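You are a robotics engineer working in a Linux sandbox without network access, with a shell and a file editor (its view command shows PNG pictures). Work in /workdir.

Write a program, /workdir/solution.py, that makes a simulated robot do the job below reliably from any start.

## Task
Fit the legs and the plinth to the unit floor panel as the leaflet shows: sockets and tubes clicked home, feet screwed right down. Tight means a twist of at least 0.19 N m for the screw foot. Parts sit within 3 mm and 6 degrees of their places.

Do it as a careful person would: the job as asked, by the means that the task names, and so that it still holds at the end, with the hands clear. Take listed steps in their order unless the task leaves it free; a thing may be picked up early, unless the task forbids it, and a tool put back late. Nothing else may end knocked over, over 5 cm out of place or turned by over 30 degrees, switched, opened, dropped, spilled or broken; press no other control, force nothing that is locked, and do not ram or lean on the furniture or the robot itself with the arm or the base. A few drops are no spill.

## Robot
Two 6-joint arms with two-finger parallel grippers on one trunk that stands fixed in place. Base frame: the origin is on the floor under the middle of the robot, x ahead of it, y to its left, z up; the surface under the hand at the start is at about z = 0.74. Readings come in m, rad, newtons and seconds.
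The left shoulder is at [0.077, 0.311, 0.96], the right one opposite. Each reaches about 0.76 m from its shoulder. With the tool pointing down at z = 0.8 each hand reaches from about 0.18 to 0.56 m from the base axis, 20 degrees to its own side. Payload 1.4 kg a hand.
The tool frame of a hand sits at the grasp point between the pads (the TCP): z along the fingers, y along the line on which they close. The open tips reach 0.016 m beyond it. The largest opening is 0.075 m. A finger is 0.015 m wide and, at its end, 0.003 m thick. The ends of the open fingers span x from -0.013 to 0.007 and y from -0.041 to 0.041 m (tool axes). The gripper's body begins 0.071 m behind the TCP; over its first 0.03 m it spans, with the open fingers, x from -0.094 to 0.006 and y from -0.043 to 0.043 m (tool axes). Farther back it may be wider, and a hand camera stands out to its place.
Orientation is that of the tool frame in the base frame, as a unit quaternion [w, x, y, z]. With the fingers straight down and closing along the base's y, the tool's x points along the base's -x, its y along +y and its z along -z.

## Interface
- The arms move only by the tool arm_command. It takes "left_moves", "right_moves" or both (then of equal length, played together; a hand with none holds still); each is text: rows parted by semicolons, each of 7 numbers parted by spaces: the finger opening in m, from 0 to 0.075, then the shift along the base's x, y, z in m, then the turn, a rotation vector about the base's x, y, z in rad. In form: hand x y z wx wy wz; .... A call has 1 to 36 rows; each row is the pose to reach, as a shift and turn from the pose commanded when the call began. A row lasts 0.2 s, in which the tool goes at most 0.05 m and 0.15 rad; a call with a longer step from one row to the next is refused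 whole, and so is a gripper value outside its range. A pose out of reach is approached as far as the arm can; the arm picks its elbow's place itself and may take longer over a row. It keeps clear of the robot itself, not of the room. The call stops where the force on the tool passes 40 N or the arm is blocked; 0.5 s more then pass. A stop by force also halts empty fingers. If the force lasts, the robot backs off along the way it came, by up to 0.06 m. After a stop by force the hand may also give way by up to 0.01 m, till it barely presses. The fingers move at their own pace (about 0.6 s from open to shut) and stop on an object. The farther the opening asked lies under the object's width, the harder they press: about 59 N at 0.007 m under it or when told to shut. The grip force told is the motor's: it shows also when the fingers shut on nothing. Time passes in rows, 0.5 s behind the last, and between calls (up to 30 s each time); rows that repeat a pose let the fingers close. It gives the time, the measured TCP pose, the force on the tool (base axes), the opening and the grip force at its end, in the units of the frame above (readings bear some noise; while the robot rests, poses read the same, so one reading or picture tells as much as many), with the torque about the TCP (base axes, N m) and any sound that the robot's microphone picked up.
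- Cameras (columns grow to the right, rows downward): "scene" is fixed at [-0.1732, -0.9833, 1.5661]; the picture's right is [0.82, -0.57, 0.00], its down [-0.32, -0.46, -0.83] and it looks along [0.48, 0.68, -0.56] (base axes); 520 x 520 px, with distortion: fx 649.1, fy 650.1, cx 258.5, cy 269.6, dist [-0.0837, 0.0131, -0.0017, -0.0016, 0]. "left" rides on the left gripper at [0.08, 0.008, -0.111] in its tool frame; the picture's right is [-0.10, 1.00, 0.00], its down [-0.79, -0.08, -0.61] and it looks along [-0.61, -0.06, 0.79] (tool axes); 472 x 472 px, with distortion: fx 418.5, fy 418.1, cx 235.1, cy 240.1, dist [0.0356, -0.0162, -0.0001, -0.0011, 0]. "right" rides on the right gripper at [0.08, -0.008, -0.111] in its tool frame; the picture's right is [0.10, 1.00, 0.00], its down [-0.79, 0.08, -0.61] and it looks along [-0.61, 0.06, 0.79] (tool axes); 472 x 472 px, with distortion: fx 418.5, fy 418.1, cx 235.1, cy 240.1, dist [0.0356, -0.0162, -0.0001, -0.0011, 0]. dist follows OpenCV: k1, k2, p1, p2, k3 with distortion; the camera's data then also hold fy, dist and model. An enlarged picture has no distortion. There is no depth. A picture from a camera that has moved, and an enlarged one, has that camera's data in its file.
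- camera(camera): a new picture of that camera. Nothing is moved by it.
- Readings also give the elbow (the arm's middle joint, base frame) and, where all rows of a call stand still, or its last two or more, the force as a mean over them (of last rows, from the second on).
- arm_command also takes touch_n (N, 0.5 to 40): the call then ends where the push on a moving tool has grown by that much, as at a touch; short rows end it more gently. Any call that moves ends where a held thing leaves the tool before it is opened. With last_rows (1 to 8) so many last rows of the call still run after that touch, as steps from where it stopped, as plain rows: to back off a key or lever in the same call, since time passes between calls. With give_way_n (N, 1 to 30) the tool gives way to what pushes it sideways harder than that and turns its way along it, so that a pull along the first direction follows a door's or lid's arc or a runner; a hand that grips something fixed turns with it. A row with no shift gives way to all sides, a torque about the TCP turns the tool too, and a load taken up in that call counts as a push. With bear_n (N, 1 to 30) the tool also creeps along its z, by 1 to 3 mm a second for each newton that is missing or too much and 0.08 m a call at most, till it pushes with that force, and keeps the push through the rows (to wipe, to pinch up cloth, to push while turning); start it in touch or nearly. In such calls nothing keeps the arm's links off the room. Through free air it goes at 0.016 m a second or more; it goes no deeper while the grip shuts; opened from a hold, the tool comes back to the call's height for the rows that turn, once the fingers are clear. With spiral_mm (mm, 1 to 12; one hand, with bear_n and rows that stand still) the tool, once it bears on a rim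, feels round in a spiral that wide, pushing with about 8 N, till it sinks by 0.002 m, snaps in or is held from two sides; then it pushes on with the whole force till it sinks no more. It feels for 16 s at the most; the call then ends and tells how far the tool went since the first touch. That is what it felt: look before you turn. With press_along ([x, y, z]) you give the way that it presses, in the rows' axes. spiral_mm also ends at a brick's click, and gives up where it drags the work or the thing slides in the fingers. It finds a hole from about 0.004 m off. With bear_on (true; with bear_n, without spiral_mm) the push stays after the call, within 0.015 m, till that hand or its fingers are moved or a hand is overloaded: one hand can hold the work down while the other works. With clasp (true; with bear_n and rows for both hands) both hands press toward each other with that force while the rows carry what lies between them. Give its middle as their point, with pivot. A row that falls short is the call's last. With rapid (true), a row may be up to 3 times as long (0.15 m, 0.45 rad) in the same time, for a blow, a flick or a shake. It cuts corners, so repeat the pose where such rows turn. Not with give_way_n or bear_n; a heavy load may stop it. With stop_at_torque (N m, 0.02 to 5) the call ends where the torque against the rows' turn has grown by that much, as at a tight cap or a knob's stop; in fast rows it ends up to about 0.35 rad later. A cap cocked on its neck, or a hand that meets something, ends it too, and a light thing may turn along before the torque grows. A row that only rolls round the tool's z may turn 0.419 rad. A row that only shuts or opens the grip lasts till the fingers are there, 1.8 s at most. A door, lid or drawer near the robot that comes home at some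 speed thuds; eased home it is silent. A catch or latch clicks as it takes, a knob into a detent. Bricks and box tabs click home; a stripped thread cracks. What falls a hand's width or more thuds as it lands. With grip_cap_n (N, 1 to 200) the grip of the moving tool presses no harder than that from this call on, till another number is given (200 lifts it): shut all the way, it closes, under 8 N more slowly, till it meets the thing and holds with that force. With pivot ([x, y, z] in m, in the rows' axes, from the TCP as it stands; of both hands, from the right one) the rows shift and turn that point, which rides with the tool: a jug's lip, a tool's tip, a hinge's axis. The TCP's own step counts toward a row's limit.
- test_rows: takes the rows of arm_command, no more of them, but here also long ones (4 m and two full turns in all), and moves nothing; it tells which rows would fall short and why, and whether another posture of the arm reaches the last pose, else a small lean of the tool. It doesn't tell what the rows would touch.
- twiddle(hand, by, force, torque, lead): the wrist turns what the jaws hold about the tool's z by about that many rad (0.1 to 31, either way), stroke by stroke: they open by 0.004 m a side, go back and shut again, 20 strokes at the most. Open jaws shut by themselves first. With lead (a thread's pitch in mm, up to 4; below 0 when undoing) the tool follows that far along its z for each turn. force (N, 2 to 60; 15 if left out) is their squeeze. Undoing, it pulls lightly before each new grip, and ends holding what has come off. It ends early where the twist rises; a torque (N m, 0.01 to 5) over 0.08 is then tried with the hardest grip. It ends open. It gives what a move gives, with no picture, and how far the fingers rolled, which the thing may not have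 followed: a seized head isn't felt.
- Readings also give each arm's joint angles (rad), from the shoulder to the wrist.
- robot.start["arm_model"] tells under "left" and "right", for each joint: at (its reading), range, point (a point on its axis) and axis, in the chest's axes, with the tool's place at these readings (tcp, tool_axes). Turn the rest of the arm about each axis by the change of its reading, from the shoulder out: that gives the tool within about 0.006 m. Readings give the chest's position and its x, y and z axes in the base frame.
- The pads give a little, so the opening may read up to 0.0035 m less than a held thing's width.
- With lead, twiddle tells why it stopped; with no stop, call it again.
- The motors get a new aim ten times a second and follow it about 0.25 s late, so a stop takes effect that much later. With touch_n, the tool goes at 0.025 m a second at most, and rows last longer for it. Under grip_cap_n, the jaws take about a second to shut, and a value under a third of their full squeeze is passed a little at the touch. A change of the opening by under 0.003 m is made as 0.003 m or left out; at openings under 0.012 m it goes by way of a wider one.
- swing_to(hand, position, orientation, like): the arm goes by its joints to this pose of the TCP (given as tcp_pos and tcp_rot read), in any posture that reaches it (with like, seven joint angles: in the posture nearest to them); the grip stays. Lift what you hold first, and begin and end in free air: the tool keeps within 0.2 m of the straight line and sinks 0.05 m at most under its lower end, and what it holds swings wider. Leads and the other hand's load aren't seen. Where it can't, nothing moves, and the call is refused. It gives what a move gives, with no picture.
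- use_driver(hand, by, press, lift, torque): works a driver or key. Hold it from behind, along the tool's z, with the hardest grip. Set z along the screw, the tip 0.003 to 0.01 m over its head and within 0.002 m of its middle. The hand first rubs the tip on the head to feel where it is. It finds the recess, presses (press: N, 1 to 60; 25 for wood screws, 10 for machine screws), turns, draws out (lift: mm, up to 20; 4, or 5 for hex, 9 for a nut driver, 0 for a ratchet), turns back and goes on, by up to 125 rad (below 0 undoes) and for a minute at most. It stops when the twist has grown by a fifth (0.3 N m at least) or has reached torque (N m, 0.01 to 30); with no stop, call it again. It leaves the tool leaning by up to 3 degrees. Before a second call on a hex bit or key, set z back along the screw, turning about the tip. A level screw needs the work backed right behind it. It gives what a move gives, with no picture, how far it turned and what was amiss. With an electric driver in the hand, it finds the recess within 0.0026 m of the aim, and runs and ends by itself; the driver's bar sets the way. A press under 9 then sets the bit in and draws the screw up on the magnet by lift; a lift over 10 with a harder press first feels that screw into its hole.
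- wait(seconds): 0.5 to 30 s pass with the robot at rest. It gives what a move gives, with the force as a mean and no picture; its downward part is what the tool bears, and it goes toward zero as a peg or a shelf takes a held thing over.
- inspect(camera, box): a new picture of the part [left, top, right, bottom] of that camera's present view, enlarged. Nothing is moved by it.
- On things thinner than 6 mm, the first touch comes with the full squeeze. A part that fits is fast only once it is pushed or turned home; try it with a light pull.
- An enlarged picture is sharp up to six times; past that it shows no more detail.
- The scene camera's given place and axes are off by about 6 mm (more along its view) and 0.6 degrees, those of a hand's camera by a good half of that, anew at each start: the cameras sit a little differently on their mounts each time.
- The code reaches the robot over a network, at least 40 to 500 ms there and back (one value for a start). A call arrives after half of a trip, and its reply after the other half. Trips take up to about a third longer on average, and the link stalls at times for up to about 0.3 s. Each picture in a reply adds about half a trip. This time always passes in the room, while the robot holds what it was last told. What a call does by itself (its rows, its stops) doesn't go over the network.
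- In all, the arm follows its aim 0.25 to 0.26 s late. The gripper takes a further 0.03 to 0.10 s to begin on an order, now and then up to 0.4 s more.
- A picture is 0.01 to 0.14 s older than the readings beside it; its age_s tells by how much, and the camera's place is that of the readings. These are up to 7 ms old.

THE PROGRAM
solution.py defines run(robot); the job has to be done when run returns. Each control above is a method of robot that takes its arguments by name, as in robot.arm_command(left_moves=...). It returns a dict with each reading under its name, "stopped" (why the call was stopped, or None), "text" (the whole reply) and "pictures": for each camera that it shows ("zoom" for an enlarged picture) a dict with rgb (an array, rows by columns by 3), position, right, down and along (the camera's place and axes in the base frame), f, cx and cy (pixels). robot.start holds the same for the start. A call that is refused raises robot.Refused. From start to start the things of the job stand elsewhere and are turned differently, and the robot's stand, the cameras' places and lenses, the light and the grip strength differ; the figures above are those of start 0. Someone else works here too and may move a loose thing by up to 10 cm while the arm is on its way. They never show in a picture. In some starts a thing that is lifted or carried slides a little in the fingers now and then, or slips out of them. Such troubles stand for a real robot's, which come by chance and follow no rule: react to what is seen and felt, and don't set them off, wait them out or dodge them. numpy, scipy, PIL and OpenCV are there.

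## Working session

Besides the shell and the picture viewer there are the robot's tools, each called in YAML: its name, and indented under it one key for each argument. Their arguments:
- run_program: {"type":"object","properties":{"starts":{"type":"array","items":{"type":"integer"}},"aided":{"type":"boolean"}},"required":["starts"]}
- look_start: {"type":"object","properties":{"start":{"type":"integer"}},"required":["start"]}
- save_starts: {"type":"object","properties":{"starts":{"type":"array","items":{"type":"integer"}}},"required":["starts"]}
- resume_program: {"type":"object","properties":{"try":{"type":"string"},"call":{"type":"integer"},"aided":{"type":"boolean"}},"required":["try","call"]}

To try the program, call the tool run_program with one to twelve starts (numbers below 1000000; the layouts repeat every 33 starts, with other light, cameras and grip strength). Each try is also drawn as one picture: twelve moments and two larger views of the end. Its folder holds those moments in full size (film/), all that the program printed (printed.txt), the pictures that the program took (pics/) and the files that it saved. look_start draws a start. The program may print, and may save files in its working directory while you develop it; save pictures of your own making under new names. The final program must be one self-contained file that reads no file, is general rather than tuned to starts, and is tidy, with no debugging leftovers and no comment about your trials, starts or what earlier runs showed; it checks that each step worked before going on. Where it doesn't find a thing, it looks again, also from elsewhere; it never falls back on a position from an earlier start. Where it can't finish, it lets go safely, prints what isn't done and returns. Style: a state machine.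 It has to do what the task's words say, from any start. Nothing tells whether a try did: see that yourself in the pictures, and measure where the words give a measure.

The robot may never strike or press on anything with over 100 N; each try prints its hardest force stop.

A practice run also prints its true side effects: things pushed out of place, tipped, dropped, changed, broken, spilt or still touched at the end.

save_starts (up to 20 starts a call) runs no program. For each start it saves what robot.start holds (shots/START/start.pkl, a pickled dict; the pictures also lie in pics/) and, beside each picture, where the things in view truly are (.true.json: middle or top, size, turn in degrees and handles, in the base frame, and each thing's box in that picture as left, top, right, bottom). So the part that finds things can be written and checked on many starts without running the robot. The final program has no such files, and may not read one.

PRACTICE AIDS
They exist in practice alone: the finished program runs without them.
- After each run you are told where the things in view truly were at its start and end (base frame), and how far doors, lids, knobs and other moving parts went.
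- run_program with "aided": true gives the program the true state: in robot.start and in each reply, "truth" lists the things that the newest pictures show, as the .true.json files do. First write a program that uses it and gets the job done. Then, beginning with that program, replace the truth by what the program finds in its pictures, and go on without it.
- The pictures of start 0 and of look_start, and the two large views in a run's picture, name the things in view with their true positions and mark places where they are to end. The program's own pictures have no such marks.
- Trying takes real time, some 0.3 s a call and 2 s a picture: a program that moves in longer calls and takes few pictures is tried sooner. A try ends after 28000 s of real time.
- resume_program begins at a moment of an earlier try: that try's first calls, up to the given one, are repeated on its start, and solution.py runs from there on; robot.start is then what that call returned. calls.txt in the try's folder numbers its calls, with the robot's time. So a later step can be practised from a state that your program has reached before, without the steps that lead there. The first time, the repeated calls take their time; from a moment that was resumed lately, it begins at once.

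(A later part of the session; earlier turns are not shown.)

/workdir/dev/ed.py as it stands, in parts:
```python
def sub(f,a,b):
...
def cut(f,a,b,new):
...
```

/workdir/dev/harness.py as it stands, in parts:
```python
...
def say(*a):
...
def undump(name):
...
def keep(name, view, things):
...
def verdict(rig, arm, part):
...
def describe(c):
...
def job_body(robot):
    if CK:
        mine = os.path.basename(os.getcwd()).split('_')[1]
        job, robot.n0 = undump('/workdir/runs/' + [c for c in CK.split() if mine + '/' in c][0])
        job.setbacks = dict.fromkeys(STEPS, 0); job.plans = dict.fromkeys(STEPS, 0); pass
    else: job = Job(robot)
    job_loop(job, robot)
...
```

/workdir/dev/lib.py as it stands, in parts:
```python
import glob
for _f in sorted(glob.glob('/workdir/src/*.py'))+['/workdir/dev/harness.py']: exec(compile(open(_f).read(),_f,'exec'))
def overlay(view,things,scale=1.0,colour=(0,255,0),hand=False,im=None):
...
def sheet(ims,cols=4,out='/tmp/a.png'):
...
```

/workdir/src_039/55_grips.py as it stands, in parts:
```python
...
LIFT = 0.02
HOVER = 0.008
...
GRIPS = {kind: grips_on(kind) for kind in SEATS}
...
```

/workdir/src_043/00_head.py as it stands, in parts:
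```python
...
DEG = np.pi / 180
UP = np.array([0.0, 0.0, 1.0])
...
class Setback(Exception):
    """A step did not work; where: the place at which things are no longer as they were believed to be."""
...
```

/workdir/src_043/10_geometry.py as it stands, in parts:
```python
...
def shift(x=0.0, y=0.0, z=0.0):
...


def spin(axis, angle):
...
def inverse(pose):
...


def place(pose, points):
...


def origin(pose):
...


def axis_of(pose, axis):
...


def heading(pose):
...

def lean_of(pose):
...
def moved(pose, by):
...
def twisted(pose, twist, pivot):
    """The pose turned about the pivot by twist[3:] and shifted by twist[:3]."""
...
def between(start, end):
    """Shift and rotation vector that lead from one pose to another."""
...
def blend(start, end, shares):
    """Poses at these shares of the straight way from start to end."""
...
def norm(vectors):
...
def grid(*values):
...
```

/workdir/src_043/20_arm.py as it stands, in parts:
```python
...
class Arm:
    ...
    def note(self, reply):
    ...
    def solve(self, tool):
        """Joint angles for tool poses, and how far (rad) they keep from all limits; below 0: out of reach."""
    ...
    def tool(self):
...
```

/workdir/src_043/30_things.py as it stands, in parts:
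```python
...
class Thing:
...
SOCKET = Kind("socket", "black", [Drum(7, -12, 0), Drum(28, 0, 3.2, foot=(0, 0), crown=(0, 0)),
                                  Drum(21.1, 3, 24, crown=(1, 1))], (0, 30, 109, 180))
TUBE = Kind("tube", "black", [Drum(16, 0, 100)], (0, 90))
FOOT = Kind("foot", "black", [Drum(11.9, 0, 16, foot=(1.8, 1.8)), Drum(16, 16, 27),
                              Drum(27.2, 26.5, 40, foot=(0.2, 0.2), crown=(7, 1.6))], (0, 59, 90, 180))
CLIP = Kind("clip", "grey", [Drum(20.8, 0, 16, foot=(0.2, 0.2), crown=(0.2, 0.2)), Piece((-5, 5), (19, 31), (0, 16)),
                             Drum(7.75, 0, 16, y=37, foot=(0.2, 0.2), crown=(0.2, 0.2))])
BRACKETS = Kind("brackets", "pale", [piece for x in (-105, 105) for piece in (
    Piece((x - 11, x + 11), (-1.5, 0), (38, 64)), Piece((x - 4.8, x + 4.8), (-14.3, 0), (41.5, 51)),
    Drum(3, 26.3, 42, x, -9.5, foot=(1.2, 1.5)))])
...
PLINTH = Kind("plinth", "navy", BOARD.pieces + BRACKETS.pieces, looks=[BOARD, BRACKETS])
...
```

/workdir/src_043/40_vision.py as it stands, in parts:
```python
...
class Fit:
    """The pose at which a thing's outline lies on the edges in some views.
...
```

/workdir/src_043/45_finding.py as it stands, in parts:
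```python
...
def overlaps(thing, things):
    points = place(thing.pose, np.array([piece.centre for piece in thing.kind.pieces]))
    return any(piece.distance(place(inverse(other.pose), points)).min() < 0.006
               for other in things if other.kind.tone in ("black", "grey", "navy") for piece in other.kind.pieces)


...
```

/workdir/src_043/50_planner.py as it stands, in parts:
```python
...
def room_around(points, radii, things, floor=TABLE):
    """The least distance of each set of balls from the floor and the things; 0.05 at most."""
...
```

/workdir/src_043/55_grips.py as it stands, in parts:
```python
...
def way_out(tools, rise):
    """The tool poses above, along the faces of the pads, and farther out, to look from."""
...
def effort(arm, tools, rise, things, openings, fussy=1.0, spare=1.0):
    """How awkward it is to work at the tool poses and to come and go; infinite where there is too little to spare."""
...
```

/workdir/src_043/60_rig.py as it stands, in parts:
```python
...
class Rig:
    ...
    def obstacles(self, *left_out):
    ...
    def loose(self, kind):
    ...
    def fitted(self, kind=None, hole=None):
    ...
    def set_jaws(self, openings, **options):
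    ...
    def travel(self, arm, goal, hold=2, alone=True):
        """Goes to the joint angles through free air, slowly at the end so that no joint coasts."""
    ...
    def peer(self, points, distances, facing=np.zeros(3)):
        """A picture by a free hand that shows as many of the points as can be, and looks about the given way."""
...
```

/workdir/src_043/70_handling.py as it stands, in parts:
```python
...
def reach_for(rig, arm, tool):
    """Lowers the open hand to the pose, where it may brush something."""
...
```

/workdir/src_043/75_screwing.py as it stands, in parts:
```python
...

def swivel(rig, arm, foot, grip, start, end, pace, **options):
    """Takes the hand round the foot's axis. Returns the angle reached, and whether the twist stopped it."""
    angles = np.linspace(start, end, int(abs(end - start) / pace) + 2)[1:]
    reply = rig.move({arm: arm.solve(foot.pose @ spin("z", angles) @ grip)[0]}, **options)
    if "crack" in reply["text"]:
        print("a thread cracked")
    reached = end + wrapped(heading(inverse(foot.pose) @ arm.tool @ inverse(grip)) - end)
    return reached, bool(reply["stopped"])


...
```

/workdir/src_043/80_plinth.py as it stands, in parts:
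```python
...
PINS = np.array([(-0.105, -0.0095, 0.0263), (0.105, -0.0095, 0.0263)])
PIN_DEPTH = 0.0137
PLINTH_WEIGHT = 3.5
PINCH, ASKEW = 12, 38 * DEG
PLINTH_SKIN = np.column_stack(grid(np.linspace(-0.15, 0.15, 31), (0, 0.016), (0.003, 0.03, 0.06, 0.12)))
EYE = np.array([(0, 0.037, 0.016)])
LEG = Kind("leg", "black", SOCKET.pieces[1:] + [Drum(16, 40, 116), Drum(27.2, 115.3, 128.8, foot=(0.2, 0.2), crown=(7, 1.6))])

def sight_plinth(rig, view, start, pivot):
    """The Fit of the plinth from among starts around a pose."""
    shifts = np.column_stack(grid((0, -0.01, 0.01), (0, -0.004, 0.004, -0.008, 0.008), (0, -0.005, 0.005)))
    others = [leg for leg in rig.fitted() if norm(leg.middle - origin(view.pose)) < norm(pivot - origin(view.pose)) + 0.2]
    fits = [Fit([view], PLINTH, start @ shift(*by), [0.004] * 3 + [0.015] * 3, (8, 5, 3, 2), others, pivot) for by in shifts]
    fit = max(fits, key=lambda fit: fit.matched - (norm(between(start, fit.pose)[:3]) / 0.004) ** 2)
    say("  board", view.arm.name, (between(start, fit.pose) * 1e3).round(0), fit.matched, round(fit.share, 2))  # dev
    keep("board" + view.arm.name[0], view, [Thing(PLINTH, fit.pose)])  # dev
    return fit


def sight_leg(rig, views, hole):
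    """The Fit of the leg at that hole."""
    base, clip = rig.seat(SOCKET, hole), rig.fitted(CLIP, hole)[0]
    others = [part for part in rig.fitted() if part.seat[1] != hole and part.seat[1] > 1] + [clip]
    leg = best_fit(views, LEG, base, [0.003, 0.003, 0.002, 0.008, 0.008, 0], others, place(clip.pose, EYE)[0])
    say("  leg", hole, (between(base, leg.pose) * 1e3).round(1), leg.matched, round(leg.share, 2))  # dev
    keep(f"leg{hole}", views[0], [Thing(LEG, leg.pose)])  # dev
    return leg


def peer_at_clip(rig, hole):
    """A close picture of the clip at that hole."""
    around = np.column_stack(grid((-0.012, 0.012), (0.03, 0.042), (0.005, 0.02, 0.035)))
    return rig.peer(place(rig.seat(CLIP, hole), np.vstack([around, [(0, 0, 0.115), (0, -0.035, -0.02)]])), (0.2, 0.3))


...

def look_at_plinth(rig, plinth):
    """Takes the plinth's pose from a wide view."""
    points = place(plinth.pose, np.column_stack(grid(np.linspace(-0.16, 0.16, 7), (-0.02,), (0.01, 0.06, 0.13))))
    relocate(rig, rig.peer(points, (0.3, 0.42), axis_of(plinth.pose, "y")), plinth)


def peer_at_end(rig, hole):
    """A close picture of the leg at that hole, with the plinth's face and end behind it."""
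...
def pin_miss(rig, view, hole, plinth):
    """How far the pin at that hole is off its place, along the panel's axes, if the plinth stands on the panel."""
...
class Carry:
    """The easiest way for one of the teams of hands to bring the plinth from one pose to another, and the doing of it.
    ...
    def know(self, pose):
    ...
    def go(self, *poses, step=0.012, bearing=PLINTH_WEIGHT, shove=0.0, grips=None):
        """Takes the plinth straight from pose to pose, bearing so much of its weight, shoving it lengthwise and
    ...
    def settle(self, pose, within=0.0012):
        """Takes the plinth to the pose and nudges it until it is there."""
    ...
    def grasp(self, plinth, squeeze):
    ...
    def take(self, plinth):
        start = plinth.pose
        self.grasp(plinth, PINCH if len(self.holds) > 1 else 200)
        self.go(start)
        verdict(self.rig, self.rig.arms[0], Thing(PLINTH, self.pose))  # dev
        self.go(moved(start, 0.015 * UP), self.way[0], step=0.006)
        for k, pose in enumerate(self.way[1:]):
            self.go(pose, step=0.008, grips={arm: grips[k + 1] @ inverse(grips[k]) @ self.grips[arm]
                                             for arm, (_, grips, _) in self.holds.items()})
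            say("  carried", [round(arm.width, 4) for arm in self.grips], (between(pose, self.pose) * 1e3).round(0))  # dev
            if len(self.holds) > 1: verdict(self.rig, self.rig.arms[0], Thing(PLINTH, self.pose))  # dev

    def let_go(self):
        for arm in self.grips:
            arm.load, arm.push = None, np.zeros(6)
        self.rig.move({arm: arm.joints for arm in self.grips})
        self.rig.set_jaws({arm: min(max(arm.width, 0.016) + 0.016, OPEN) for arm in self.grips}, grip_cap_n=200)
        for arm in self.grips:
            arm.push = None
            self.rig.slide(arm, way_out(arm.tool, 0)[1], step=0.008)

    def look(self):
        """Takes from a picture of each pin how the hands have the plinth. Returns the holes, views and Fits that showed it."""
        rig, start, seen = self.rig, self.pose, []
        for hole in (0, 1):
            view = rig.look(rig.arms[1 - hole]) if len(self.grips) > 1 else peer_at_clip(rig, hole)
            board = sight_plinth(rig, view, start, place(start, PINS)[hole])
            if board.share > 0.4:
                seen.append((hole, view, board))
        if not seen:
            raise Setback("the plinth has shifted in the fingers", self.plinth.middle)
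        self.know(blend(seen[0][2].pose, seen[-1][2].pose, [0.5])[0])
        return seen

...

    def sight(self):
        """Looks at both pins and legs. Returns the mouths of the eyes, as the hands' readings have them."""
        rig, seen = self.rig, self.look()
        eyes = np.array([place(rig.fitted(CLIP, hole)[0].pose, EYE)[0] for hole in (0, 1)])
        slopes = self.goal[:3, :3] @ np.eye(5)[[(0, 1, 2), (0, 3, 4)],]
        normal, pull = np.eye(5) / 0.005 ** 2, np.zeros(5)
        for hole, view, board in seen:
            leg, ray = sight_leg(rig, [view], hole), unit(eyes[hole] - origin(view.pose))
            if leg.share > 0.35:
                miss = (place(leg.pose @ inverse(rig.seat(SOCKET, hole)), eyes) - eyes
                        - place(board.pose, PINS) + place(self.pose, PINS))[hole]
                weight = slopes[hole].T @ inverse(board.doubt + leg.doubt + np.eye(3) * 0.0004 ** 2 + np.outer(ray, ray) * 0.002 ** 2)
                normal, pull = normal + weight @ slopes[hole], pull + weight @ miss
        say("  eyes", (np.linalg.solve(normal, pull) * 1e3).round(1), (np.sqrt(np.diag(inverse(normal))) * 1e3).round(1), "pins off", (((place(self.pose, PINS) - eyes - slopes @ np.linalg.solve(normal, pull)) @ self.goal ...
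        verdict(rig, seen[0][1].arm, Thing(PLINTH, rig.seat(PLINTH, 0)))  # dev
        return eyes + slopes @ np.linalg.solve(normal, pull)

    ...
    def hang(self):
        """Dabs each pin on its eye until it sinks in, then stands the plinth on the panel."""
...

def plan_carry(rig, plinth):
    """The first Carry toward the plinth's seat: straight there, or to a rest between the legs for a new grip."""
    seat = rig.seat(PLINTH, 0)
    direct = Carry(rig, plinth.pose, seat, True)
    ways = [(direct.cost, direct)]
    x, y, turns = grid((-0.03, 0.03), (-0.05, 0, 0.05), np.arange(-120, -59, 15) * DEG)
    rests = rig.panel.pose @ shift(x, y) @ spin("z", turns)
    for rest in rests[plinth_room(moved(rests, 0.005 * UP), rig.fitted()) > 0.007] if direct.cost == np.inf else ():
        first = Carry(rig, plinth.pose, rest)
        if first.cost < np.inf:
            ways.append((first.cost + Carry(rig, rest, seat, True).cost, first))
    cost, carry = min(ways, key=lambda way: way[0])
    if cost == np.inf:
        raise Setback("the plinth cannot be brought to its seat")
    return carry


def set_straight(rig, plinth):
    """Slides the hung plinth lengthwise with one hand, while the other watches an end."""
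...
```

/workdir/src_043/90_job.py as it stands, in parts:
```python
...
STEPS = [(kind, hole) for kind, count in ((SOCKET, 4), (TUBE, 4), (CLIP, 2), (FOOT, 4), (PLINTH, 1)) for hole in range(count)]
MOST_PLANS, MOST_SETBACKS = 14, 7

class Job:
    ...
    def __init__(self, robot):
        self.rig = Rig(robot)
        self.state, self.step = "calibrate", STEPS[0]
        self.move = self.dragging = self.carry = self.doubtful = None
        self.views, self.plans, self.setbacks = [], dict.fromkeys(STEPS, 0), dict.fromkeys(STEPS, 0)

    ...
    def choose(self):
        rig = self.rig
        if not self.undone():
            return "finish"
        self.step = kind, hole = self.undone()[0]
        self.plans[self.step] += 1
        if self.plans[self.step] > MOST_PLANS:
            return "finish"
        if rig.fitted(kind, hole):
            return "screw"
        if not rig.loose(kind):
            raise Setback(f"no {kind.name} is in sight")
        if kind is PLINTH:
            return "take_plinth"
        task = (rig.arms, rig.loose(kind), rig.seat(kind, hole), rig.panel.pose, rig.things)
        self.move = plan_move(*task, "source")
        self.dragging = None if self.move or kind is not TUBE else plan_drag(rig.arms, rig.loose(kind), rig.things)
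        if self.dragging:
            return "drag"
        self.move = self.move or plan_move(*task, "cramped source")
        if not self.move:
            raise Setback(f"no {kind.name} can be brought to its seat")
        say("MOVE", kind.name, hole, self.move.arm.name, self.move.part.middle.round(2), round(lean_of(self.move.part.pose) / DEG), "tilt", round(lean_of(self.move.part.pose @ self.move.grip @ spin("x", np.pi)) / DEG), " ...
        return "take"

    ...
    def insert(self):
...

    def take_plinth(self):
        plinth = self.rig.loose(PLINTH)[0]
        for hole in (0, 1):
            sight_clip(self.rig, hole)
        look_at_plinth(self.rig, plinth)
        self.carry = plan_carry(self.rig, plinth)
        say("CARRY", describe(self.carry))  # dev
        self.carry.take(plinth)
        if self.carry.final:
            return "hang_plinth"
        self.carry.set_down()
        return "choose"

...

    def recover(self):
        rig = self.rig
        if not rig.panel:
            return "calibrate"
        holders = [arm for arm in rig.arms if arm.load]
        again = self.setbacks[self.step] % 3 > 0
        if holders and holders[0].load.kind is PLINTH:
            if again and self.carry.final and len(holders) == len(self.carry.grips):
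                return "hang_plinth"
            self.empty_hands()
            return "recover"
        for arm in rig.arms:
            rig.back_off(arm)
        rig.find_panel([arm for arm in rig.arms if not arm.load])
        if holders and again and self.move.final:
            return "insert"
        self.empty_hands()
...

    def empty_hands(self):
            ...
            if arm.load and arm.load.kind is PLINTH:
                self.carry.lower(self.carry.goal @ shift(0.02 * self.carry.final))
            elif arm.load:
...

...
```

```bash
cd /workdir && cat > /tmp/e.py <<'EOF'
import sys; sys.path.insert(0,'/workdir/dev')
from ed import *
sub('45_finding.py','for piece in thing.kind.pieces]))\n    return any','for piece in thing.kind.looks[0].pieces]))\n    return any')

sub('75_screwing.py','''def swivel(rig, arm, foot, grip, start, end, pace, **options):
    """Takes the hand round the foot's axis. Returns the angle reached, and whether the twist stopped it."""''',
'''def swivel(rig, arm, part, grip, start, end, pace, **options):
    """Takes the hand round the part's axis. Returns the angle reached, and whether the twist stopped it."""''')
sub('75_screwing.py','arm.solve(foot.pose @ spin("z", angles) @ grip)','arm.solve(part.pose @ spin("z", angles) @ grip)')
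sub('75_screwing.py','heading(inverse(foot.pose) @ arm.tool @ inverse(grip))','heading(inverse(part.pose) @ arm.tool @ inverse(grip))')

cut('80_plinth.py','def peer_at_clip(','def look_at_plinth(','''def peer_at_clip(rig, hole, facing=np.zeros(3)):
    """A close picture of the clip at that hole."""
    around = np.column_stack(grid((-0.012, 0.012), (0.03, 0.042), (0.005, 0.02, 0.035)))
    points = place(rig.seat(CLIP, hole), np.vstack([around, [(0, 0, 0.115), (0, -0.035, -0.02)]]))
    return rig.peer(points, (0.2, 0.3), facing)


def turn_of(rig, clip):
    return heading(inverse(rig.seat(*clip.seat)) @ clip.pose)


def worst_turn(rig):
    """The turn of the clip that is farther off its place."""
    return max((turn_of(rig, clip) for clip in rig.fitted(CLIP)), key=abs)


def sight_clip(rig, clip):
    """Takes the clip's turn on its tube from a close look, or from a second one where the first is unclear."""
    hole, facing = clip.seat[1], np.zeros(3)
    others = rig.fitted(TUBE) + rig.fitted(FOOT) + [Thing(BRACKETS, plinth.pose) for plinth in rig.loose(PLINTH)]
    for _ in range(2):
        view = peer_at_clip(rig, hole, facing)
        views = [view, rig.look(view.arm, clip.middle, 0.11)]
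        leg = sight_leg(rig, views, hole)
        ring = leg.pose @ inverse(rig.seat(SOCKET, hole)) @ clip.pose
        fits = [Fit(views[1:], CLIP, ring @ spin("z", turn * DEG), [0.0005] * 3 + [0, 0, 0.05], (10, 6, 3, 2), others,
                    origin(ring)) for turn in range(0, 360, 6)]
        turned = max(fits, key=lambda fit: fit.matched + 4 * (fit is fits[0]))
        say("  clip", hole, round(heading(inverse(rig.seat(CLIP, hole)) @ clip.pose @ inverse(ring) @ turned.pose) / DEG, 1), round(turned.share, 2), turned.matched, np.percentile([fit.matched for fit in fits], [50, 80]), fits[0].matched)  # dev
        keep(f"clip{hole}", views[1], [Thing(CLIP, turned.pose)])  # dev
        if leg.share > 0.35 and turned.share > 0.3 and turned.matched > 1.4 * np.median([fit.matched for fit in fits]):
            clip.pose = clip.pose @ spin("z", heading(inverse(ring) @ turned.pose))
            verdict(rig, view.arm, clip)  # dev
            return
        facing = -axis_of(view.pose, "z") * (1, 1, 0)
    if leg.share < 0.35:
        raise Setback("the legs are not where they were")


def blocks_clips(rig, plinth):
    """Whether the plinth stands where the eyes go as the clips are turned to their places."""
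    eyes = [place(rig.seat(*clip.seat) @ spin("z", np.linspace(0, turn_of(rig, clip), 12)), EYE)[:, 0] for clip in rig.fitted(CLIP)]
    return room_around(np.vstack(eyes), 0.008, [Thing(BRACKETS, plinth.pose)]) < 0.004


def parking(rig):
    """A pose beside the plinth's seat, at which its pins are clear of the clips' way back."""
    return rig.seat(PLINTH, 0) @ shift(np.copysign(0.022, worst_turn(rig)))


def turn_clip(rig, clip):
    """Turns the clip on its tube toward its place, as far as one grip allows."""
    grips, opening = GRIPS[CLIP][0].reshape(-1, 4, 4), 0.062
    for by in -turn_of(rig, clip) / np.array([1, 2, 4]):
        costs = np.array([sum(effort(arm, pose @ grips, LIFT, rig.obstacles(clip) + [Thing(CLIP, pose)], opening, spare=0.5)
                              for pose in clip.pose @ spin("z", np.linspace(0, by, 4))) for arm in rig.arms])
        if np.isfinite(costs).any():
            break
    else:
        raise Setback("the clip cannot be reached")
    hand, best = np.unravel_index(np.argmin(costs), costs.shape)
    arm, grip = rig.arms[hand], grips[best]
    say("  TURN CLIP", clip.seat[1], arm.name, round(by / DEG), "tilt", round(lean_of(grip @ spin("x", np.pi)) / DEG), costs.min())  # dev
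    arm.opening = opening
    rig.travel(arm, arm.solve(way_out(clip.pose @ grip, LIFT)[1])[0])
    reach_for(rig, arm, clip.pose @ grip)
    rig.set_jaws({arm: 0.0}, grip_cap_n=GENTLE)
    say("  shut", round(arm.width, 4), (between(clip.pose @ grip, arm.tool) * 1e3).round(1), arm.force)  # dev
    if abs(arm.width - 0.0415) < 0.004:
        clip.pose = clip.pose @ spin("z", swivel(rig, arm, clip, grip, 0.0, by, 4 * DEG)[0])
    let_go(rig, arm, opening, LIFT)


''')
sub('80_plinth.py','PINCH, ASKEW = 12, 38 * DEG\n','PINCH, ASKEW = 12, 38 * DEG\nCLIP_LEEWAY = 12 * DEG\n')
sub('80_plinth.py','self.grasp(plinth, PINCH if len(self.holds) > 1 else 200)','self.grasp(plinth, PINCH if len(self.holds) > 1 else FIRM)')
sub('80_plinth.py','for arm in self.grips}, grip_cap_n=200)','for arm in self.grips}, grip_cap_n=FIRM)')
sub('80_plinth.py','''            if len(self.holds) > 1: verdict(self.rig, self.rig.arms[0], Thing(PLINTH, self.pose))  # dev
''','''            if len(self.grips) > 1 and (abs(self.pose[2, 3] - pose[2, 3]) > 0.007 or k == len(self.way) - 2):
                self.look()
''')
cut('80_plinth.py','            board = sight_plinth(rig, view, start, place(start, PINS)[hole])','    def sight(self):','''            pin = place(start, PINS)[hole]
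            boards = [sight_plinth(rig, view, start, pin)]
            if boards[0].share < 0.55:
                boards += [sight_plinth(rig, view, moved(start, -slid * UP), pin - slid * UP) for slid in (0.015, 0.03, 0.045)]
            board = max(boards, key=lambda fit: fit.matched + 20 * (fit is boards[0]))
            if board.share > 0.4:
                seen.append((hole, view, board))
        if seen:
            self.know(blend(seen[0][2].pose, seen[-1][2].pose, [0.5])[0])
        return seen

    def lower(self, rest):
        """Stands the plinth at a pose, by a way that keeps its pins over the clips, and lets go."""
        height = max(self.pose[2, 3], rest[2, 3] + PIN_DEPTH + HOVER)
        self.go(moved(self.pose, (height - self.pose[2, 3]) * UP), step=0.006)
        self.settle(moved(rest, (height - rest[2, 3]) * UP), 0.003)
        self.settle(moved(rest, 0.008 * UP), 0.002)
        self.go(moved(rest, -0.003 * UP), step=0.004, bearing=0)
        self.plinth.pose = moved(rest, (origin(self.pose) - origin(rest)) * (1, 1, 0))
        self.let_go()

''')
sub('80_plinth.py','''        rig, seen = self.rig, self.look()
''','''        rig, seen = self.rig, self.look()
        if not seen:
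            raise Setback("the plinth has shifted in the fingers", self.plinth.middle)
''')
cut('80_plinth.py','def plan_carry(','    x, y, turns = grid((-0.03, 0.03)','''def plan_carry(rig, plinth):
    """The first Carry toward the plinth's seat: straight there, or to a rest between the legs for a new grip.

    While a clip is to be turned, the Carry leads out of its way.
    """
    final = abs(worst_turn(rig)) < CLIP_LEEWAY
    seat = rig.seat(PLINTH, 0) if final else parking(rig)
    direct = Carry(rig, plinth.pose, seat, final)
    ways = [(direct.cost, direct)]
''')
sub('80_plinth.py','Carry(rig, rest, seat, True).cost','Carry(rig, rest, seat, final).cost')

sub('90_job.py','''            return "take_plinth"
        task''','''            return "check_clips"
        task''')
cut('90_job.py','    def take_plinth(self):','    def recover(self):','''    def check_clips(self):
        rig = self.rig
        for clip in rig.fitted(CLIP):
            sight_clip(rig, clip)
        look_at_plinth(rig, rig.loose(PLINTH)[0])
        return "take_plinth" if abs(worst_turn(rig)) < CLIP_LEEWAY or blocks_clips(rig, rig.loose(PLINTH)[0]) else "turn_clip"

    def turn_clip(self):
        turn_clip(self.rig, max(self.rig.fitted(CLIP), key=lambda clip: abs(turn_of(self.rig, clip))))
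        return "choose"

    def take_plinth(self):
        plinth = self.rig.loose(PLINTH)[0]
        self.carry = plan_carry(self.rig, plinth)
        say("CARRY", describe(self.carry))  # dev
        self.carry.take(plinth)
        if self.carry.final:
            return "hang_plinth"
        self.carry.lower(self.carry.goal)
        return "choose"

    def hang_plinth(self):
        self.carry.hang()
        self.nudges = 0
        return "check_plinth"

    def check_plinth(self):
        rig, plinth = self.rig, self.carry.plinth
        misses = np.array([pin_miss(rig, peer_at_end(rig, hole), hole, plinth) for hole in (0, 1)])
        if np.any(np.abs(misses) > (0.016, 0.0045, 0.004)) or self.nudges > MOST_NUDGES:
            raise Setback("the plinth is not at its seat", plinth.middle)
        if abs(misses[:, 0].mean()) > 0.0016 + 0.0002 * self.nudges:
            return "nudge_plinth"
        for clip in rig.fitted(CLIP):
            sight_clip(rig, clip)
        if abs(worst_turn(rig)) > CLIP_LEEWAY:
            raise Setback("a pin of the plinth is not in its eye")
        plinth.seat, plinth.home = self.step, True
        return "choose"

    def nudge_plinth(self):
        self.nudges += 1
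        set_straight(self.rig, self.carry.plinth)
        return "check_plinth"

''')
sub('90_job.py','MOST_PLANS, MOST_SETBACKS = 14, 7','MOST_PLANS, MOST_SETBACKS, MOST_NUDGES = 14, 7, 4')
sub('90_job.py','self.state, self.step = "calibrate", STEPS[0]','self.state, self.step, self.nudges = "calibrate", STEPS[0], 0')
sub('90_job.py','self.carry.lower(self.carry.goal @ shift(0.02 * self.carry.final))','self.carry.lower(parking(self.rig) if self.carry.final else self.carry.goal)')
EOF
python3 /tmp/e.py && dev/build.sh && cat dev/lib.py && sed -n 1,134p src/50_planner.py | grep -n "def room_around" -A22; ls runs/039_start58 | grep -E "v_089|v_090" ; ls runs/039_start59 | grep ck_ | tail -8; ls runs/039_start36 | grep ck_ | tail -8
```

```text
import glob
for _f in sorted(glob.glob('/workdir/src/*.py'))+['/workdir/dev/harness.py']: exec(compile(open(_f).read(),_f,'exec'))
def overlay(view,things,scale=1.0,colour=(0,255,0),hand=False,im=None):
    if im is None: im=cv2.resize(view.rgb[:,:,::-1],None,fx=scale,fy=scale,interpolation=cv2.INTER_CUBIC).copy()
    for t in things:
        if t.kind.tone is None or (t.middle-origin(view.pose))@axis_of(view.pose,'z')<.03: continue
        X,n,_=view.outline(t.kind,t.pose)
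        if len(X):
            for u in (view.project(place(t.pose,X))+.5)*scale-.5:
                if np.abs(u).max()<5000: cv2.circle(im,tuple(np.round(u*4).astype(int).tolist()),3,colour,-1,cv2.LINE_AA,2)
    if hand:
        for c in cv2.findContours(view.hidden(margin=0),cv2.RETR_LIST,cv2.CHAIN_APPROX_SIMPLE)[0]: cv2.polylines(im,[((c+.5)*scale).astype(np.int32)],True,(0,0,255),1)
    return im
def sheet(ims,cols=4,out='/tmp/a.png'):
    h,w=ims[0].shape[:2]; ims=[cv2.resize(i,(w,h),interpolation=cv2.INTER_AREA) for i in ims]; ims+=[np.zeros_like(ims[0])]*(-len(ims)%cols)
    cv2.imwrite(out,np.vstack([np.hstack(ims[i:i+cols]) for i in range(0,len(ims),cols)]))
27:def room_around(points, radii, things, floor=TABLE):
28-    """The least distance of each set of balls from the floor and the things; 0.05 at most."""
29-    least = np.minimum((points[..., 2] - radii).min(-1) - floor, 0.05)
30-    for thing in things:
31-        near = norm(points - thing.middle) - radii < thing.kind.radius + least[..., None]
32-        if near.any():
33-            local = place(inverse(thing.pose), points[near])
34-            gaps = np.full(near.shape, np.inf)
35-            gaps[near] = np.min([piece.distance(local) for piece in thing.kind.pieces], 0)
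36-            least = np.minimum(least, (gaps - radii).min(-1))
37-    return least
38-
39-
40-def balls_of(arm, joints, opening=None, load=None):
41-    """Centres and radii of balls that cover the arm and its load (a thing in the tool's frame)."""
42-    links = arm.links(joints)
43-    opening = np.asarray(arm.span if opening is None else opening)
44-    points = [place(links[-1], BALLS + opening[..., None, None] * np.outer(JAW_SIDES, (0, 0.5, 0))), arm_balls(links)]
45-    if load:
46-        points.append(place(links[-1] @ load.pose, load.kind.skin))
47-    points = np.concatenate(points, -2)
48-    return points, np.pad(np.append(RADII, [0.05] * 5), (0, points.shape[-2] - len(RADII) - 5))
49-
v_0895_boardl.pkl
v_0896_boardr.pkl
v_0900_boardl.pkl
v_0901_boardr.pkl
v_0901_leg0.pkl
v_0907_boardl.pkl
v_0908_boardr.pkl
ck_1101_survey.pkl
ck_1143_choose.pkl
ck_1143_recover.pkl
ck_1157_survey.pkl
ck_1199_choose.pkl
ck_1199_recover.pkl
ck_1207_survey.pkl
ck_1249_choose.pkl
ck_1051_survey.pkl
ck_1093_choose.pkl
ck_1093_recover.pkl
ck_1106_survey.pkl
ck_1147_choose.pkl
ck_1147_recover.pkl
ck_1155_survey.pkl
ck_1197_choose.pkl
```

```bash
cd /workdir && sed -i 's/job.plans = dict.fromkeys(STEPS, 0); pass/job.plans = dict.fromkeys(STEPS, 0); job.nudges = 0/' dev/harness.py && cat > /tmp/t.py <<'EOF'
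exec(open('/workdir/dev/lib.py').read())
import time
job,n=undump(sorted(glob.glob('/workdir/runs/039_start58/ck_08*_hang_plinth.pkl'))[0]); rig=job.rig
start=job.carry.pose
ims=[]
for hole,f in ((0,'v_0895_boardl'),(1,'v_0896_boardr')):
    view,th=undump(f'/workdir/runs/039_start58/{f}.pkl')
    st=th[0].pose; pin=place(st,PINS)[hole]
    t=time.time()
    boards=[sight_plinth(rig,view,moved(st,-s*UP),pin-s*UP) for s in (0,0.015,0.03,0.045)]
    print(time.time()-t)
    b=max(boards,key=lambda f:f.matched+20*(f is boards[0]))
    print((between(st,b.pose)*1e3).round(0))
    ims.append(overlay(view,[Thing(PLINTH,b.pose)]))
sheet(ims,2)
EOF
python3 /tmp/t.py; ls runs/039_start59 | grep ck_08; ls runs/039_start36 | grep ck_08
```

```text
  board left [ -7.  10.  -1.   8.   3. -26.] 59 0.27
  board left [ -5.  11.   7.  -9.  -7. -13.] 59 0.28
  board left [ -9.  -9.   1.   2.  20. -25.] 49 0.27
  board left [-1.  1.  7.  5. 10.  1.] 31 0.2
2.1803090572357178
[ -7.  10.  -1.   8.   3. -26.]
  board right [-4. -7.  6. -5.  7. -2.] 42 0.18
  board right [-5. -0. -1.  1.  5.  2.] 33 0.14
  board right [-11.   8.  -0.   3.  20.   8.] 60 0.26
  board right [-9.  9.  4.  4.  5.  9.] 47 0.27
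2.0552051067352295
[-4. -7.  6. -5.  7. -2.]
ck_0823_choose.pkl
ck_0866_hang_plinth.pkl
ck_0887_check_plinth.pkl
ck_0837_hang_plinth.pkl
ck_0858_check_plinth.pkl
ck_0866_recover.pkl
ck_0881_survey.pkl
```

View /tmp/a.png

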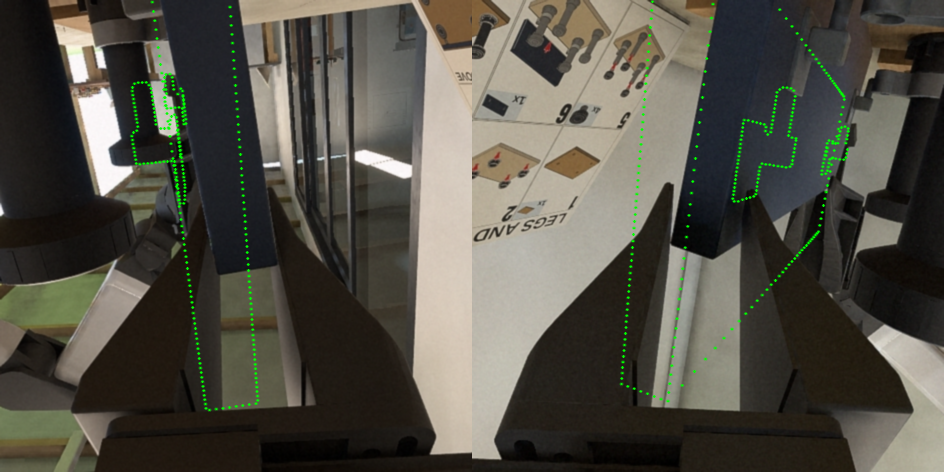

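```bash
cd /workdir && cat > /tmp/t.py <<'EOF'
exec(open('/workdir/dev/lib.py').read())
import time
job,n=undump(sorted(glob.glob('/workdir/runs/039_start58/ck_08*_hang_plinth.pkl'))[0]); rig=job.rig
ims=[]
vs=[undump(f'/workdir/runs/039_start58/{f}.pkl')[0] for f in ('v_0895_boardl','v_0896_boardr')]
for v in vs:
    a=[a for a in rig.arms if a.name==v.arm.name][0]
    a.note(v.__dict__.get('reply',{})) if False else None
for hole,view in enumerate(vs):
    g=[g for a,g in job.carry.grips.items() if a.name==view.arm.name][0]
    st=view.tool@inverse(g); pin=place(st,PINS)[hole]
    boards=[sight_plinth(rig,view,moved(st,-s*UP),pin-s*UP) for s in (0,0.015,0.03,0.045)]
    b=max(boards,key=lambda f:f.matched+20*(f is boards[0]))
    print((between(st,b.pose)*1e3).round(0))
    ims.append(overlay(view,[Thing(PLINTH,b.pose)]))
sheet(ims,2)
EOF
python3 /tmp/t.py
```

```text
  board left [  3.   2.   3.   1.   5. -19.] 49 0.24
  board left [  2.   5.  -1.  -2.   5. -20.] 50 0.29
  board left [ -8. -11.   8.  -2.  59.  -5.] 67 0.43
  board left [  3.  -1.   0.   2.   7. -18.] 47 0.31
[  3.   2.   3.   1.   5. -19.]
  board right [ 1. -3. -3. 15. 27. -6.] 37 0.15
  board right [-9. -1. -4.  9. 14.  7.] 46 0.19
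  board right [-7.  5.  0. 15. 18. 11.] 63 0.3
  board right [-7. -1.  5.  9. 12.  9.] 49 0.3
[ -7.   5. -30.  15.  18.  11.]
```

View /tmp/a.png

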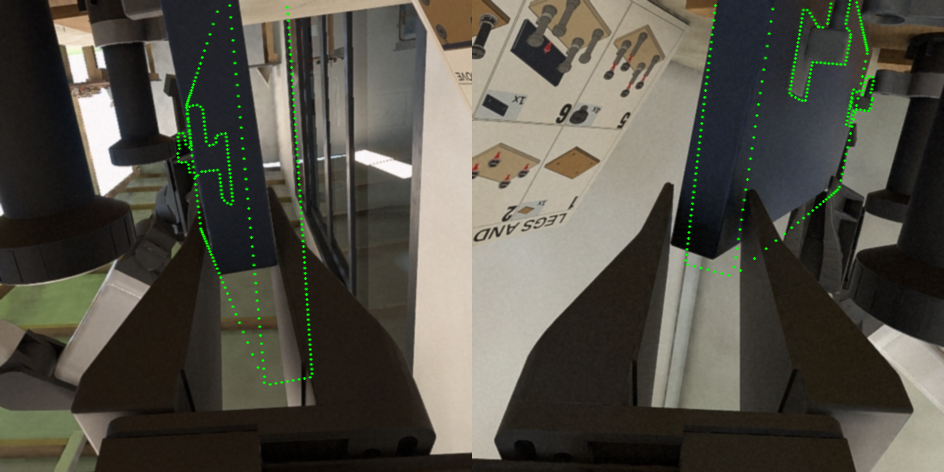

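```bash
cd /workdir && cat > /tmp/t.py <<'EOF'
exec(open('/workdir/dev/lib.py').read())
import time
job,n=undump(sorted(glob.glob('/workdir/runs/039_start58/ck_08*_hang_plinth.pkl'))[0]); rig=job.rig
ims=[]
vs=[undump(f'/workdir/runs/039_start58/{f}.pkl')[0] for f in ('v_0895_boardl','v_0896_boardr')]
for hole,view in enumerate(vs):
    g=[g for a,g in job.carry.grips.items() if a.name==view.arm.name][0]
    st=view.tool@inverse(g); pivot=origin(view.tool)
    t=time.time()
    others = [leg for leg in rig.fitted() if norm(leg.middle - origin(view.pose)) < norm(pivot - origin(view.pose)) + 0.2]
    x,z,yaw=grid((-0.01,0,0.01),(-0.012,-0.024,-0.036,-0.048),(-0.08,0,0.08))
    starts=[twisted(st@shift(a,0,b),np.array([0,0,0,0,0,c]),pivot) for a,b,c in zip(x,z,yaw)]
    fits=[Fit([view],PLINTH,s,[0.006]*3+[0.04]*3,(20,12,8,5,3,2),others,pivot) for s in starts]
    fits.sort(key=lambda f:-f.matched)
    print(time.time()-t)
    for b in fits[:4]: print((between(st,b.pose)*1e3).round(0), ((place(b.pose@inverse(st),pivot[None])[0]-pivot)*1e3).round(0), b.matched,b.share)
    ims.append(overlay(view,[Thing(PLINTH,fits[0].pose)]))
sheet(ims,2)
EOF
python3 /tmp/t.py
```

```text
0.5745584964752197
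[ -8.  -4. -22.  12.  73.  -2.] [ -5.  -5. -23.] 82 0.44086021505376344
[ -8.  -4. -22.  11.  72.  -1.] [ -5.  -4. -23.] 81 0.43548387096774194
[-14.  -9. -34.  23.  67. -33.] [ -5. -11. -32.] 78 0.4
[ -7.   7. -16.  39.  77.   4.] [ -4.   5. -13.] 74 0.4713375796178344
0.5796413421630859
[-11.  10. -31.  25. 110.  22.] [  0.   8. -34.] 136 0.6384976525821596
[-13.   9. -33.   4. 115.  35.] [  1.   9. -33.] 136 0.6238532110091743
[-13.  10. -33.   6. 114.  35.] [  1.   9. -34.] 134 0.6203703703703703
[-12.   9. -31.  14. 113.  21.] [  0.   7. -32.] 121 0.5525114155251142
```

View /tmp/a.png

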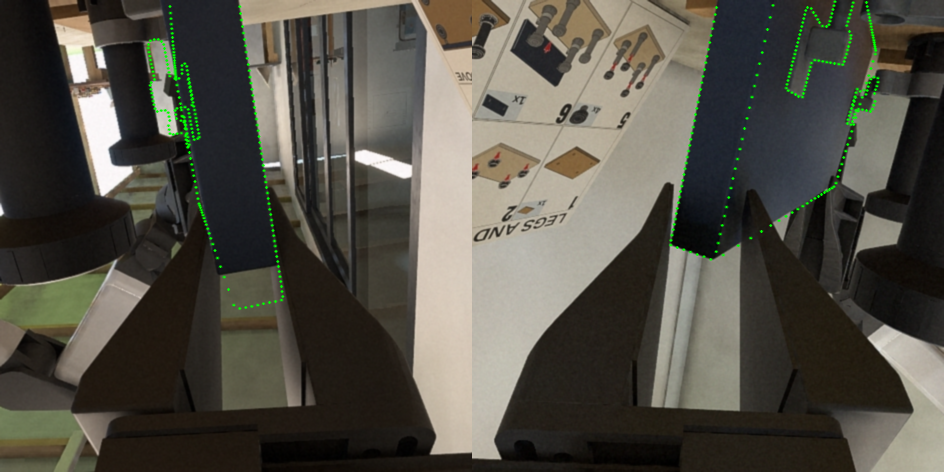

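```bash
cd /workdir && cat > /tmp/e.py <<'EOF'
import sys; sys.path.insert(0,'/workdir/dev')
from ed import *
cut('80_plinth.py','def sight_plinth(','def sight_leg(','''def sight_plinth(rig, view, start, pivot, held=False):
    """The Fit of the plinth from among starts around a pose. One that is held is also sought where it may have slid to."""
    shifts = np.column_stack(grid((0, -0.01, 0.01), (0, -0.004, 0.004, -0.008, 0.008), (0, -0.005, 0.005)))
    others = [leg for leg in rig.fitted() if norm(leg.middle - origin(view.pose)) < norm(pivot - origin(view.pose)) + 0.2]
    fits = [Fit([view], PLINTH, start @ shift(*by), [0.004] * 3 + [0.015] * 3, (8, 5, 3, 2), others, pivot) for by in shifts]
    fit = max(fits, key=lambda fit: fit.matched - (norm(between(start, fit.pose)[:3]) / 0.004) ** 2)
    if held and fit.share < 0.55:
        slid = max((Fit([view], PLINTH, twisted(start @ shift(x, 0, z), np.r_[[0] * 5, turn], pivot), [0.006] * 3 + [0.04] * 3,
                        (20, 12, 8, 5, 3, 2), others, pivot)
                    for x, z, turn in zip(*grid((-0.01, 0, 0.01), np.arange(-0.048, 0.001, 0.012), (-0.08, 0, 0.08)))),
                   key=lambda fit: fit.matched)
        say("  slid?", (between(start, slid.pose) * 1e3).round(0), slid.matched, round(slid.share, 2), "near", fit.matched, round(fit.share, 2))  # dev
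        fit = slid if slid.share > 0.55 and slid.matched > fit.matched + 20 else fit
    say("  board", view.arm.name, (between(start, fit.pose) * 1e3).round(0), fit.matched, round(fit.share, 2))  # dev
    keep("board" + view.arm.name[0], view, [Thing(PLINTH, fit.pose)])  # dev
    return fit


''')
cut('80_plinth.py','            pin = place(start, PINS)[hole]\n            boards','            if board.share > 0.4:','''            board = sight_plinth(rig, view, start, place(start, PINS)[hole], held=True)
''')
EOF
python3 /tmp/e.py && CK='039_start59/ck_0823_choose.pkl 039_start36/ck_0858_check_plinth.pkl' dev/build.sh; cat > /tmp/t.py <<'EOF'
exec(open('/workdir/dev/lib.py').read())
job,n=undump('/workdir/runs/039_start59/ck_0823_choose.pkl'); rig=job.rig
for hole in (0,1):
  for deg in (44,-44,20,-20,90,170):
    clip=rig.fitted(CLIP,hole)[0]; clip.pose=rig.seat(CLIP,hole)@spin('z',deg*DEG)
    grips, opening = GRIPS[CLIP][0].reshape(-1, 4, 4), 0.062
    out=[]
    for pl in (rig.loose(PLINTH)[0].pose, parking(rig)):
      old=rig.loose(PLINTH)[0].pose; rig.loose(PLINTH)[0].pose=pl
      for by in -turn_of(rig, clip) / np.array([1, 2, 4]):
        costs = np.array([sum(effort(arm, pose @ grips, LIFT, rig.obstacles(clip) + [Thing(CLIP, pose)], opening, spare=0.5)
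                              for pose in clip.pose @ spin("z", np.linspace(0, by, 4))) for arm in rig.arms])
        if np.isfinite(costs).any(): break
      out.append((round(by/DEG),round(costs.min(),1),int(np.isfinite(costs).sum()),bool(blocks_clips(rig,rig.loose(PLINTH)[0]))))
      rig.loose(PLINTH)[0].pose=old
    print(hole,deg,out, blocks_clips(rig,Thing(PLINTH,rig.seat(PLINTH,0))))
    clip.pose=rig.seat(CLIP,hole)
EOF
python3 /tmp/t.py
```

```text
0 44 [(-22, np.float64(8.0), 5, False), (-22, np.float64(10.2), 3, False)] True
0 -44 [(22, np.float64(5.1), 6, False), (11, np.float64(inf), 0, False)] True
0 20 [(-20, np.float64(7.8), 3, False), (-20, np.float64(10.1), 2, False)] True
0 -20 [(10, np.float64(11.7), 3, False), (5, np.float64(12.8), 2, False)] True
0 90 [(-22, np.float64(3.4), 10, False), (-22, np.float64(9.9), 2, False)] True
0 170 [(-42, np.float64(inf), 0, False), (-42, np.float64(inf), 0, False)] True
1 44 [(-22, np.float64(9.0), 1, False), (-22, np.float64(12.7), 1, False)] True
1 -44 [(22, np.float64(4.7), 8, False), (22, np.float64(17.6), 2, False)] True
1 20 [(-10, np.float64(6.4), 1, False), (-10, np.float64(11.4), 1, False)] True
1 -20 [(20, np.float64(12.2), 1, False), (20, np.float64(17.6), 1, False)] True
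1 90 [(-22, np.float64(3.4), 10, False), (-22, np.float64(13.8), 1, False)] True
1 170 [(-42, np.float64(4.8), 3, False), (-42, np.float64(inf), 0, False)] True
```

resume_program:
  try: "039_start59"
  call: 823
  aided: true

```text
start 59: the program ran to its end; ended at 2451 s after 438 calls; force stops 0; side effects: none; picture: runs/044_start59/film.png
truly, at the start (base frame, m): unit floor panel middle [0.434, 0.057, 0.749], turned -90.0 degrees; plinth clip middle [0.324, -0.435, 0.748], turned -43.0 degrees; short navy plinth middle [0.63, 0.159, 0.805], turned -107.0 degrees; leg socket middle [0.392, 0.357, 0.768], turned -89.0 degrees; leg tube middle [0.277, 0.25, 0.756], turned 175.0 degrees; screw foot middle [0.565, 0.37, 0.76], turned 95.0 degrees; leg socket middle [0.367, -0.204, 0.759], turned 168.0 degrees; leg tube middle [0.302, -0.149, 0.756], turned 50.0 degrees; screw foot middle [0.635, -0.26, 0.76], turned 151.0 degrees; leg socket middle [0.393, 0.269, 0.768], turned -89.0 degrees; leg tube middle [0.311, 0.327, 0.756], turned 74.0 degrees; screw foot middle [0.507, 0.5, 0.76], turned 160.0 degrees; leg socket middle [0.454, -0.4, 0.758], turned 58.0 degrees; leg tube middle [0.319, -0.287, 0.756], turned 175.0 degrees; screw foot middle [0.622, -0.136, 0.76], turned 66.0 degrees; leg parts holder middle [0.436, 0.313, 0.751], turned -89.0 degrees
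truly, at the end (base frame, m): unit floor panel middle [0.425, 0.051, 0.749], turned -96.0 degrees; plinth clip middle [0.495, 0.149, 0.791], turned -95.0 degrees; plinth clip middle [0.473, -0.059, 0.79], turned -97.0 degrees; short navy plinth middle [0.519, 0.041, 0.818], turned -96.0 degrees; leg socket middle [0.483, 0.15, 0.764], turned -127.0 degrees; leg tube middle [0.362, 0.164, 0.813], turned 149.0 degrees; screw foot middle [0.362, 0.164, 0.867], turned 57.0 degrees; leg socket middle [0.339, -0.045, 0.764], turned -143.0 degrees; screw foot middle [0.46, -0.058, 0.867], turned 173.0 degrees; leg socket middle [0.362, 0.164, 0.764], turned -111.0 degrees; leg tube middle [0.46, -0.058, 0.813], turned 99.0 degrees; leg socket middle [0.46, -0.058, 0.764], turned 105.0 degrees; leg tube middle [0.483, 0.15, 0.813], turned -121.0 degrees; leg parts holder middle [0.436, 0.314, 0.751], turned -90.0 degrees; leg parts holder middle [0.475, -0.215, 0.751], turned -90.0 degrees
turn_clip: no free way for the left arm
turn_clip: no free way for the left arm
turn_clip: something is in the left hand's way
turn_clip: no free way for the left arm
turn_clip: no free way for the left arm
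legs and plinth are fitted
```

resume_program:
  try: "039_start36"
  call: 858
  aided: true

```text
start 36: the program ran to its end; ended at 2890 s after 411 calls; force stops 0; side effects: none; picture: runs/045_start36/film.png
truly, at the start (base frame, m): unit floor panel middle [0.424, -0.099, 0.749], turned -93.0 degrees; plinth clip middle [0.325, 0.371, 0.748], turned -79.0 degrees; plinth clip middle [0.357, -0.484, 0.748], turned 1.0 degrees; short navy plinth middle [0.652, -0.041, 0.805], turned -69.0 degrees; leg socket middle [0.431, 0.209, 0.768], turned -90.0 degrees; leg tube middle [0.319, 0.116, 0.756], turned 125.0 degrees; screw foot middle [0.55, 0.286, 0.76], turned -179.0 degrees; leg socket middle [0.431, -0.321, 0.768], turned -90.0 degrees; leg tube middle [0.308, -0.317, 0.756], turned 141.0 degrees; screw foot middle [0.615, -0.498, 0.76], turned 36.0 degrees; leg socket middle [0.431, 0.121, 0.768], turned -90.0 degrees; leg tube middle [0.318, 0.227, 0.756], turned 140.0 degrees; screw foot middle [0.413, 0.325, 0.76], turned 82.0 degrees; leg tube middle [0.324, -0.371, 0.756], turned 147.0 degrees; screw foot middle [0.673, -0.356, 0.76], turned -62.0 degrees; leg parts holder middle [0.475, 0.165, 0.751], turned -90.0 degrees
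truly, at the end (base frame, m): unit floor panel middle [0.419, -0.096, 0.749], turned -96.0 degrees; plinth clip middle [0.489, 0.004, 0.79], turned -87.0 degrees; plinth clip middle [0.466, -0.208, 0.79], turned -104.0 degrees; short navy plinth middle [0.632, -0.073, 0.776], turned -78.0 degrees; leg socket middle [0.477, 0.004, 0.764], turned -115.0 degrees; leg tube middle [0.455, -0.205, 0.813], turned -82.0 degrees; screw foot middle [0.356, 0.017, 0.867], turned 106.0 degrees; leg socket middle [0.455, -0.205, 0.764], turned -80.0 degrees; leg tube middle [0.333, -0.192, 0.813], turned -171.0 degrees; screw foot middle [0.455, -0.205, 0.867], turned 71.0 degrees; leg socket middle [0.356, 0.017, 0.764], turned -117.0 degrees; leg tube middle [0.477, 0.004, 0.813], turned 4.0 degrees; screw foot middle [0.477, 0.004, 0.867], turned 33.0 degrees; leg socket middle [0.333, -0.192, 0.764], turned 122.0 degrees; leg tube middle [0.356, 0.017, 0.813], turned -152.0 degrees; screw foot middle [0.333, -0.192, 0.867], turned -8.0 degrees
nudge_plinth: the plinth is not at its seat
nudge_plinth: the plinth is not at its seat
choose: no plinth is in sight
choose: no plinth is in sight
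choose: no plinth is in sight
choose: no plinth is in sight
choose: no plinth is in sight
not done: plinth 1
```

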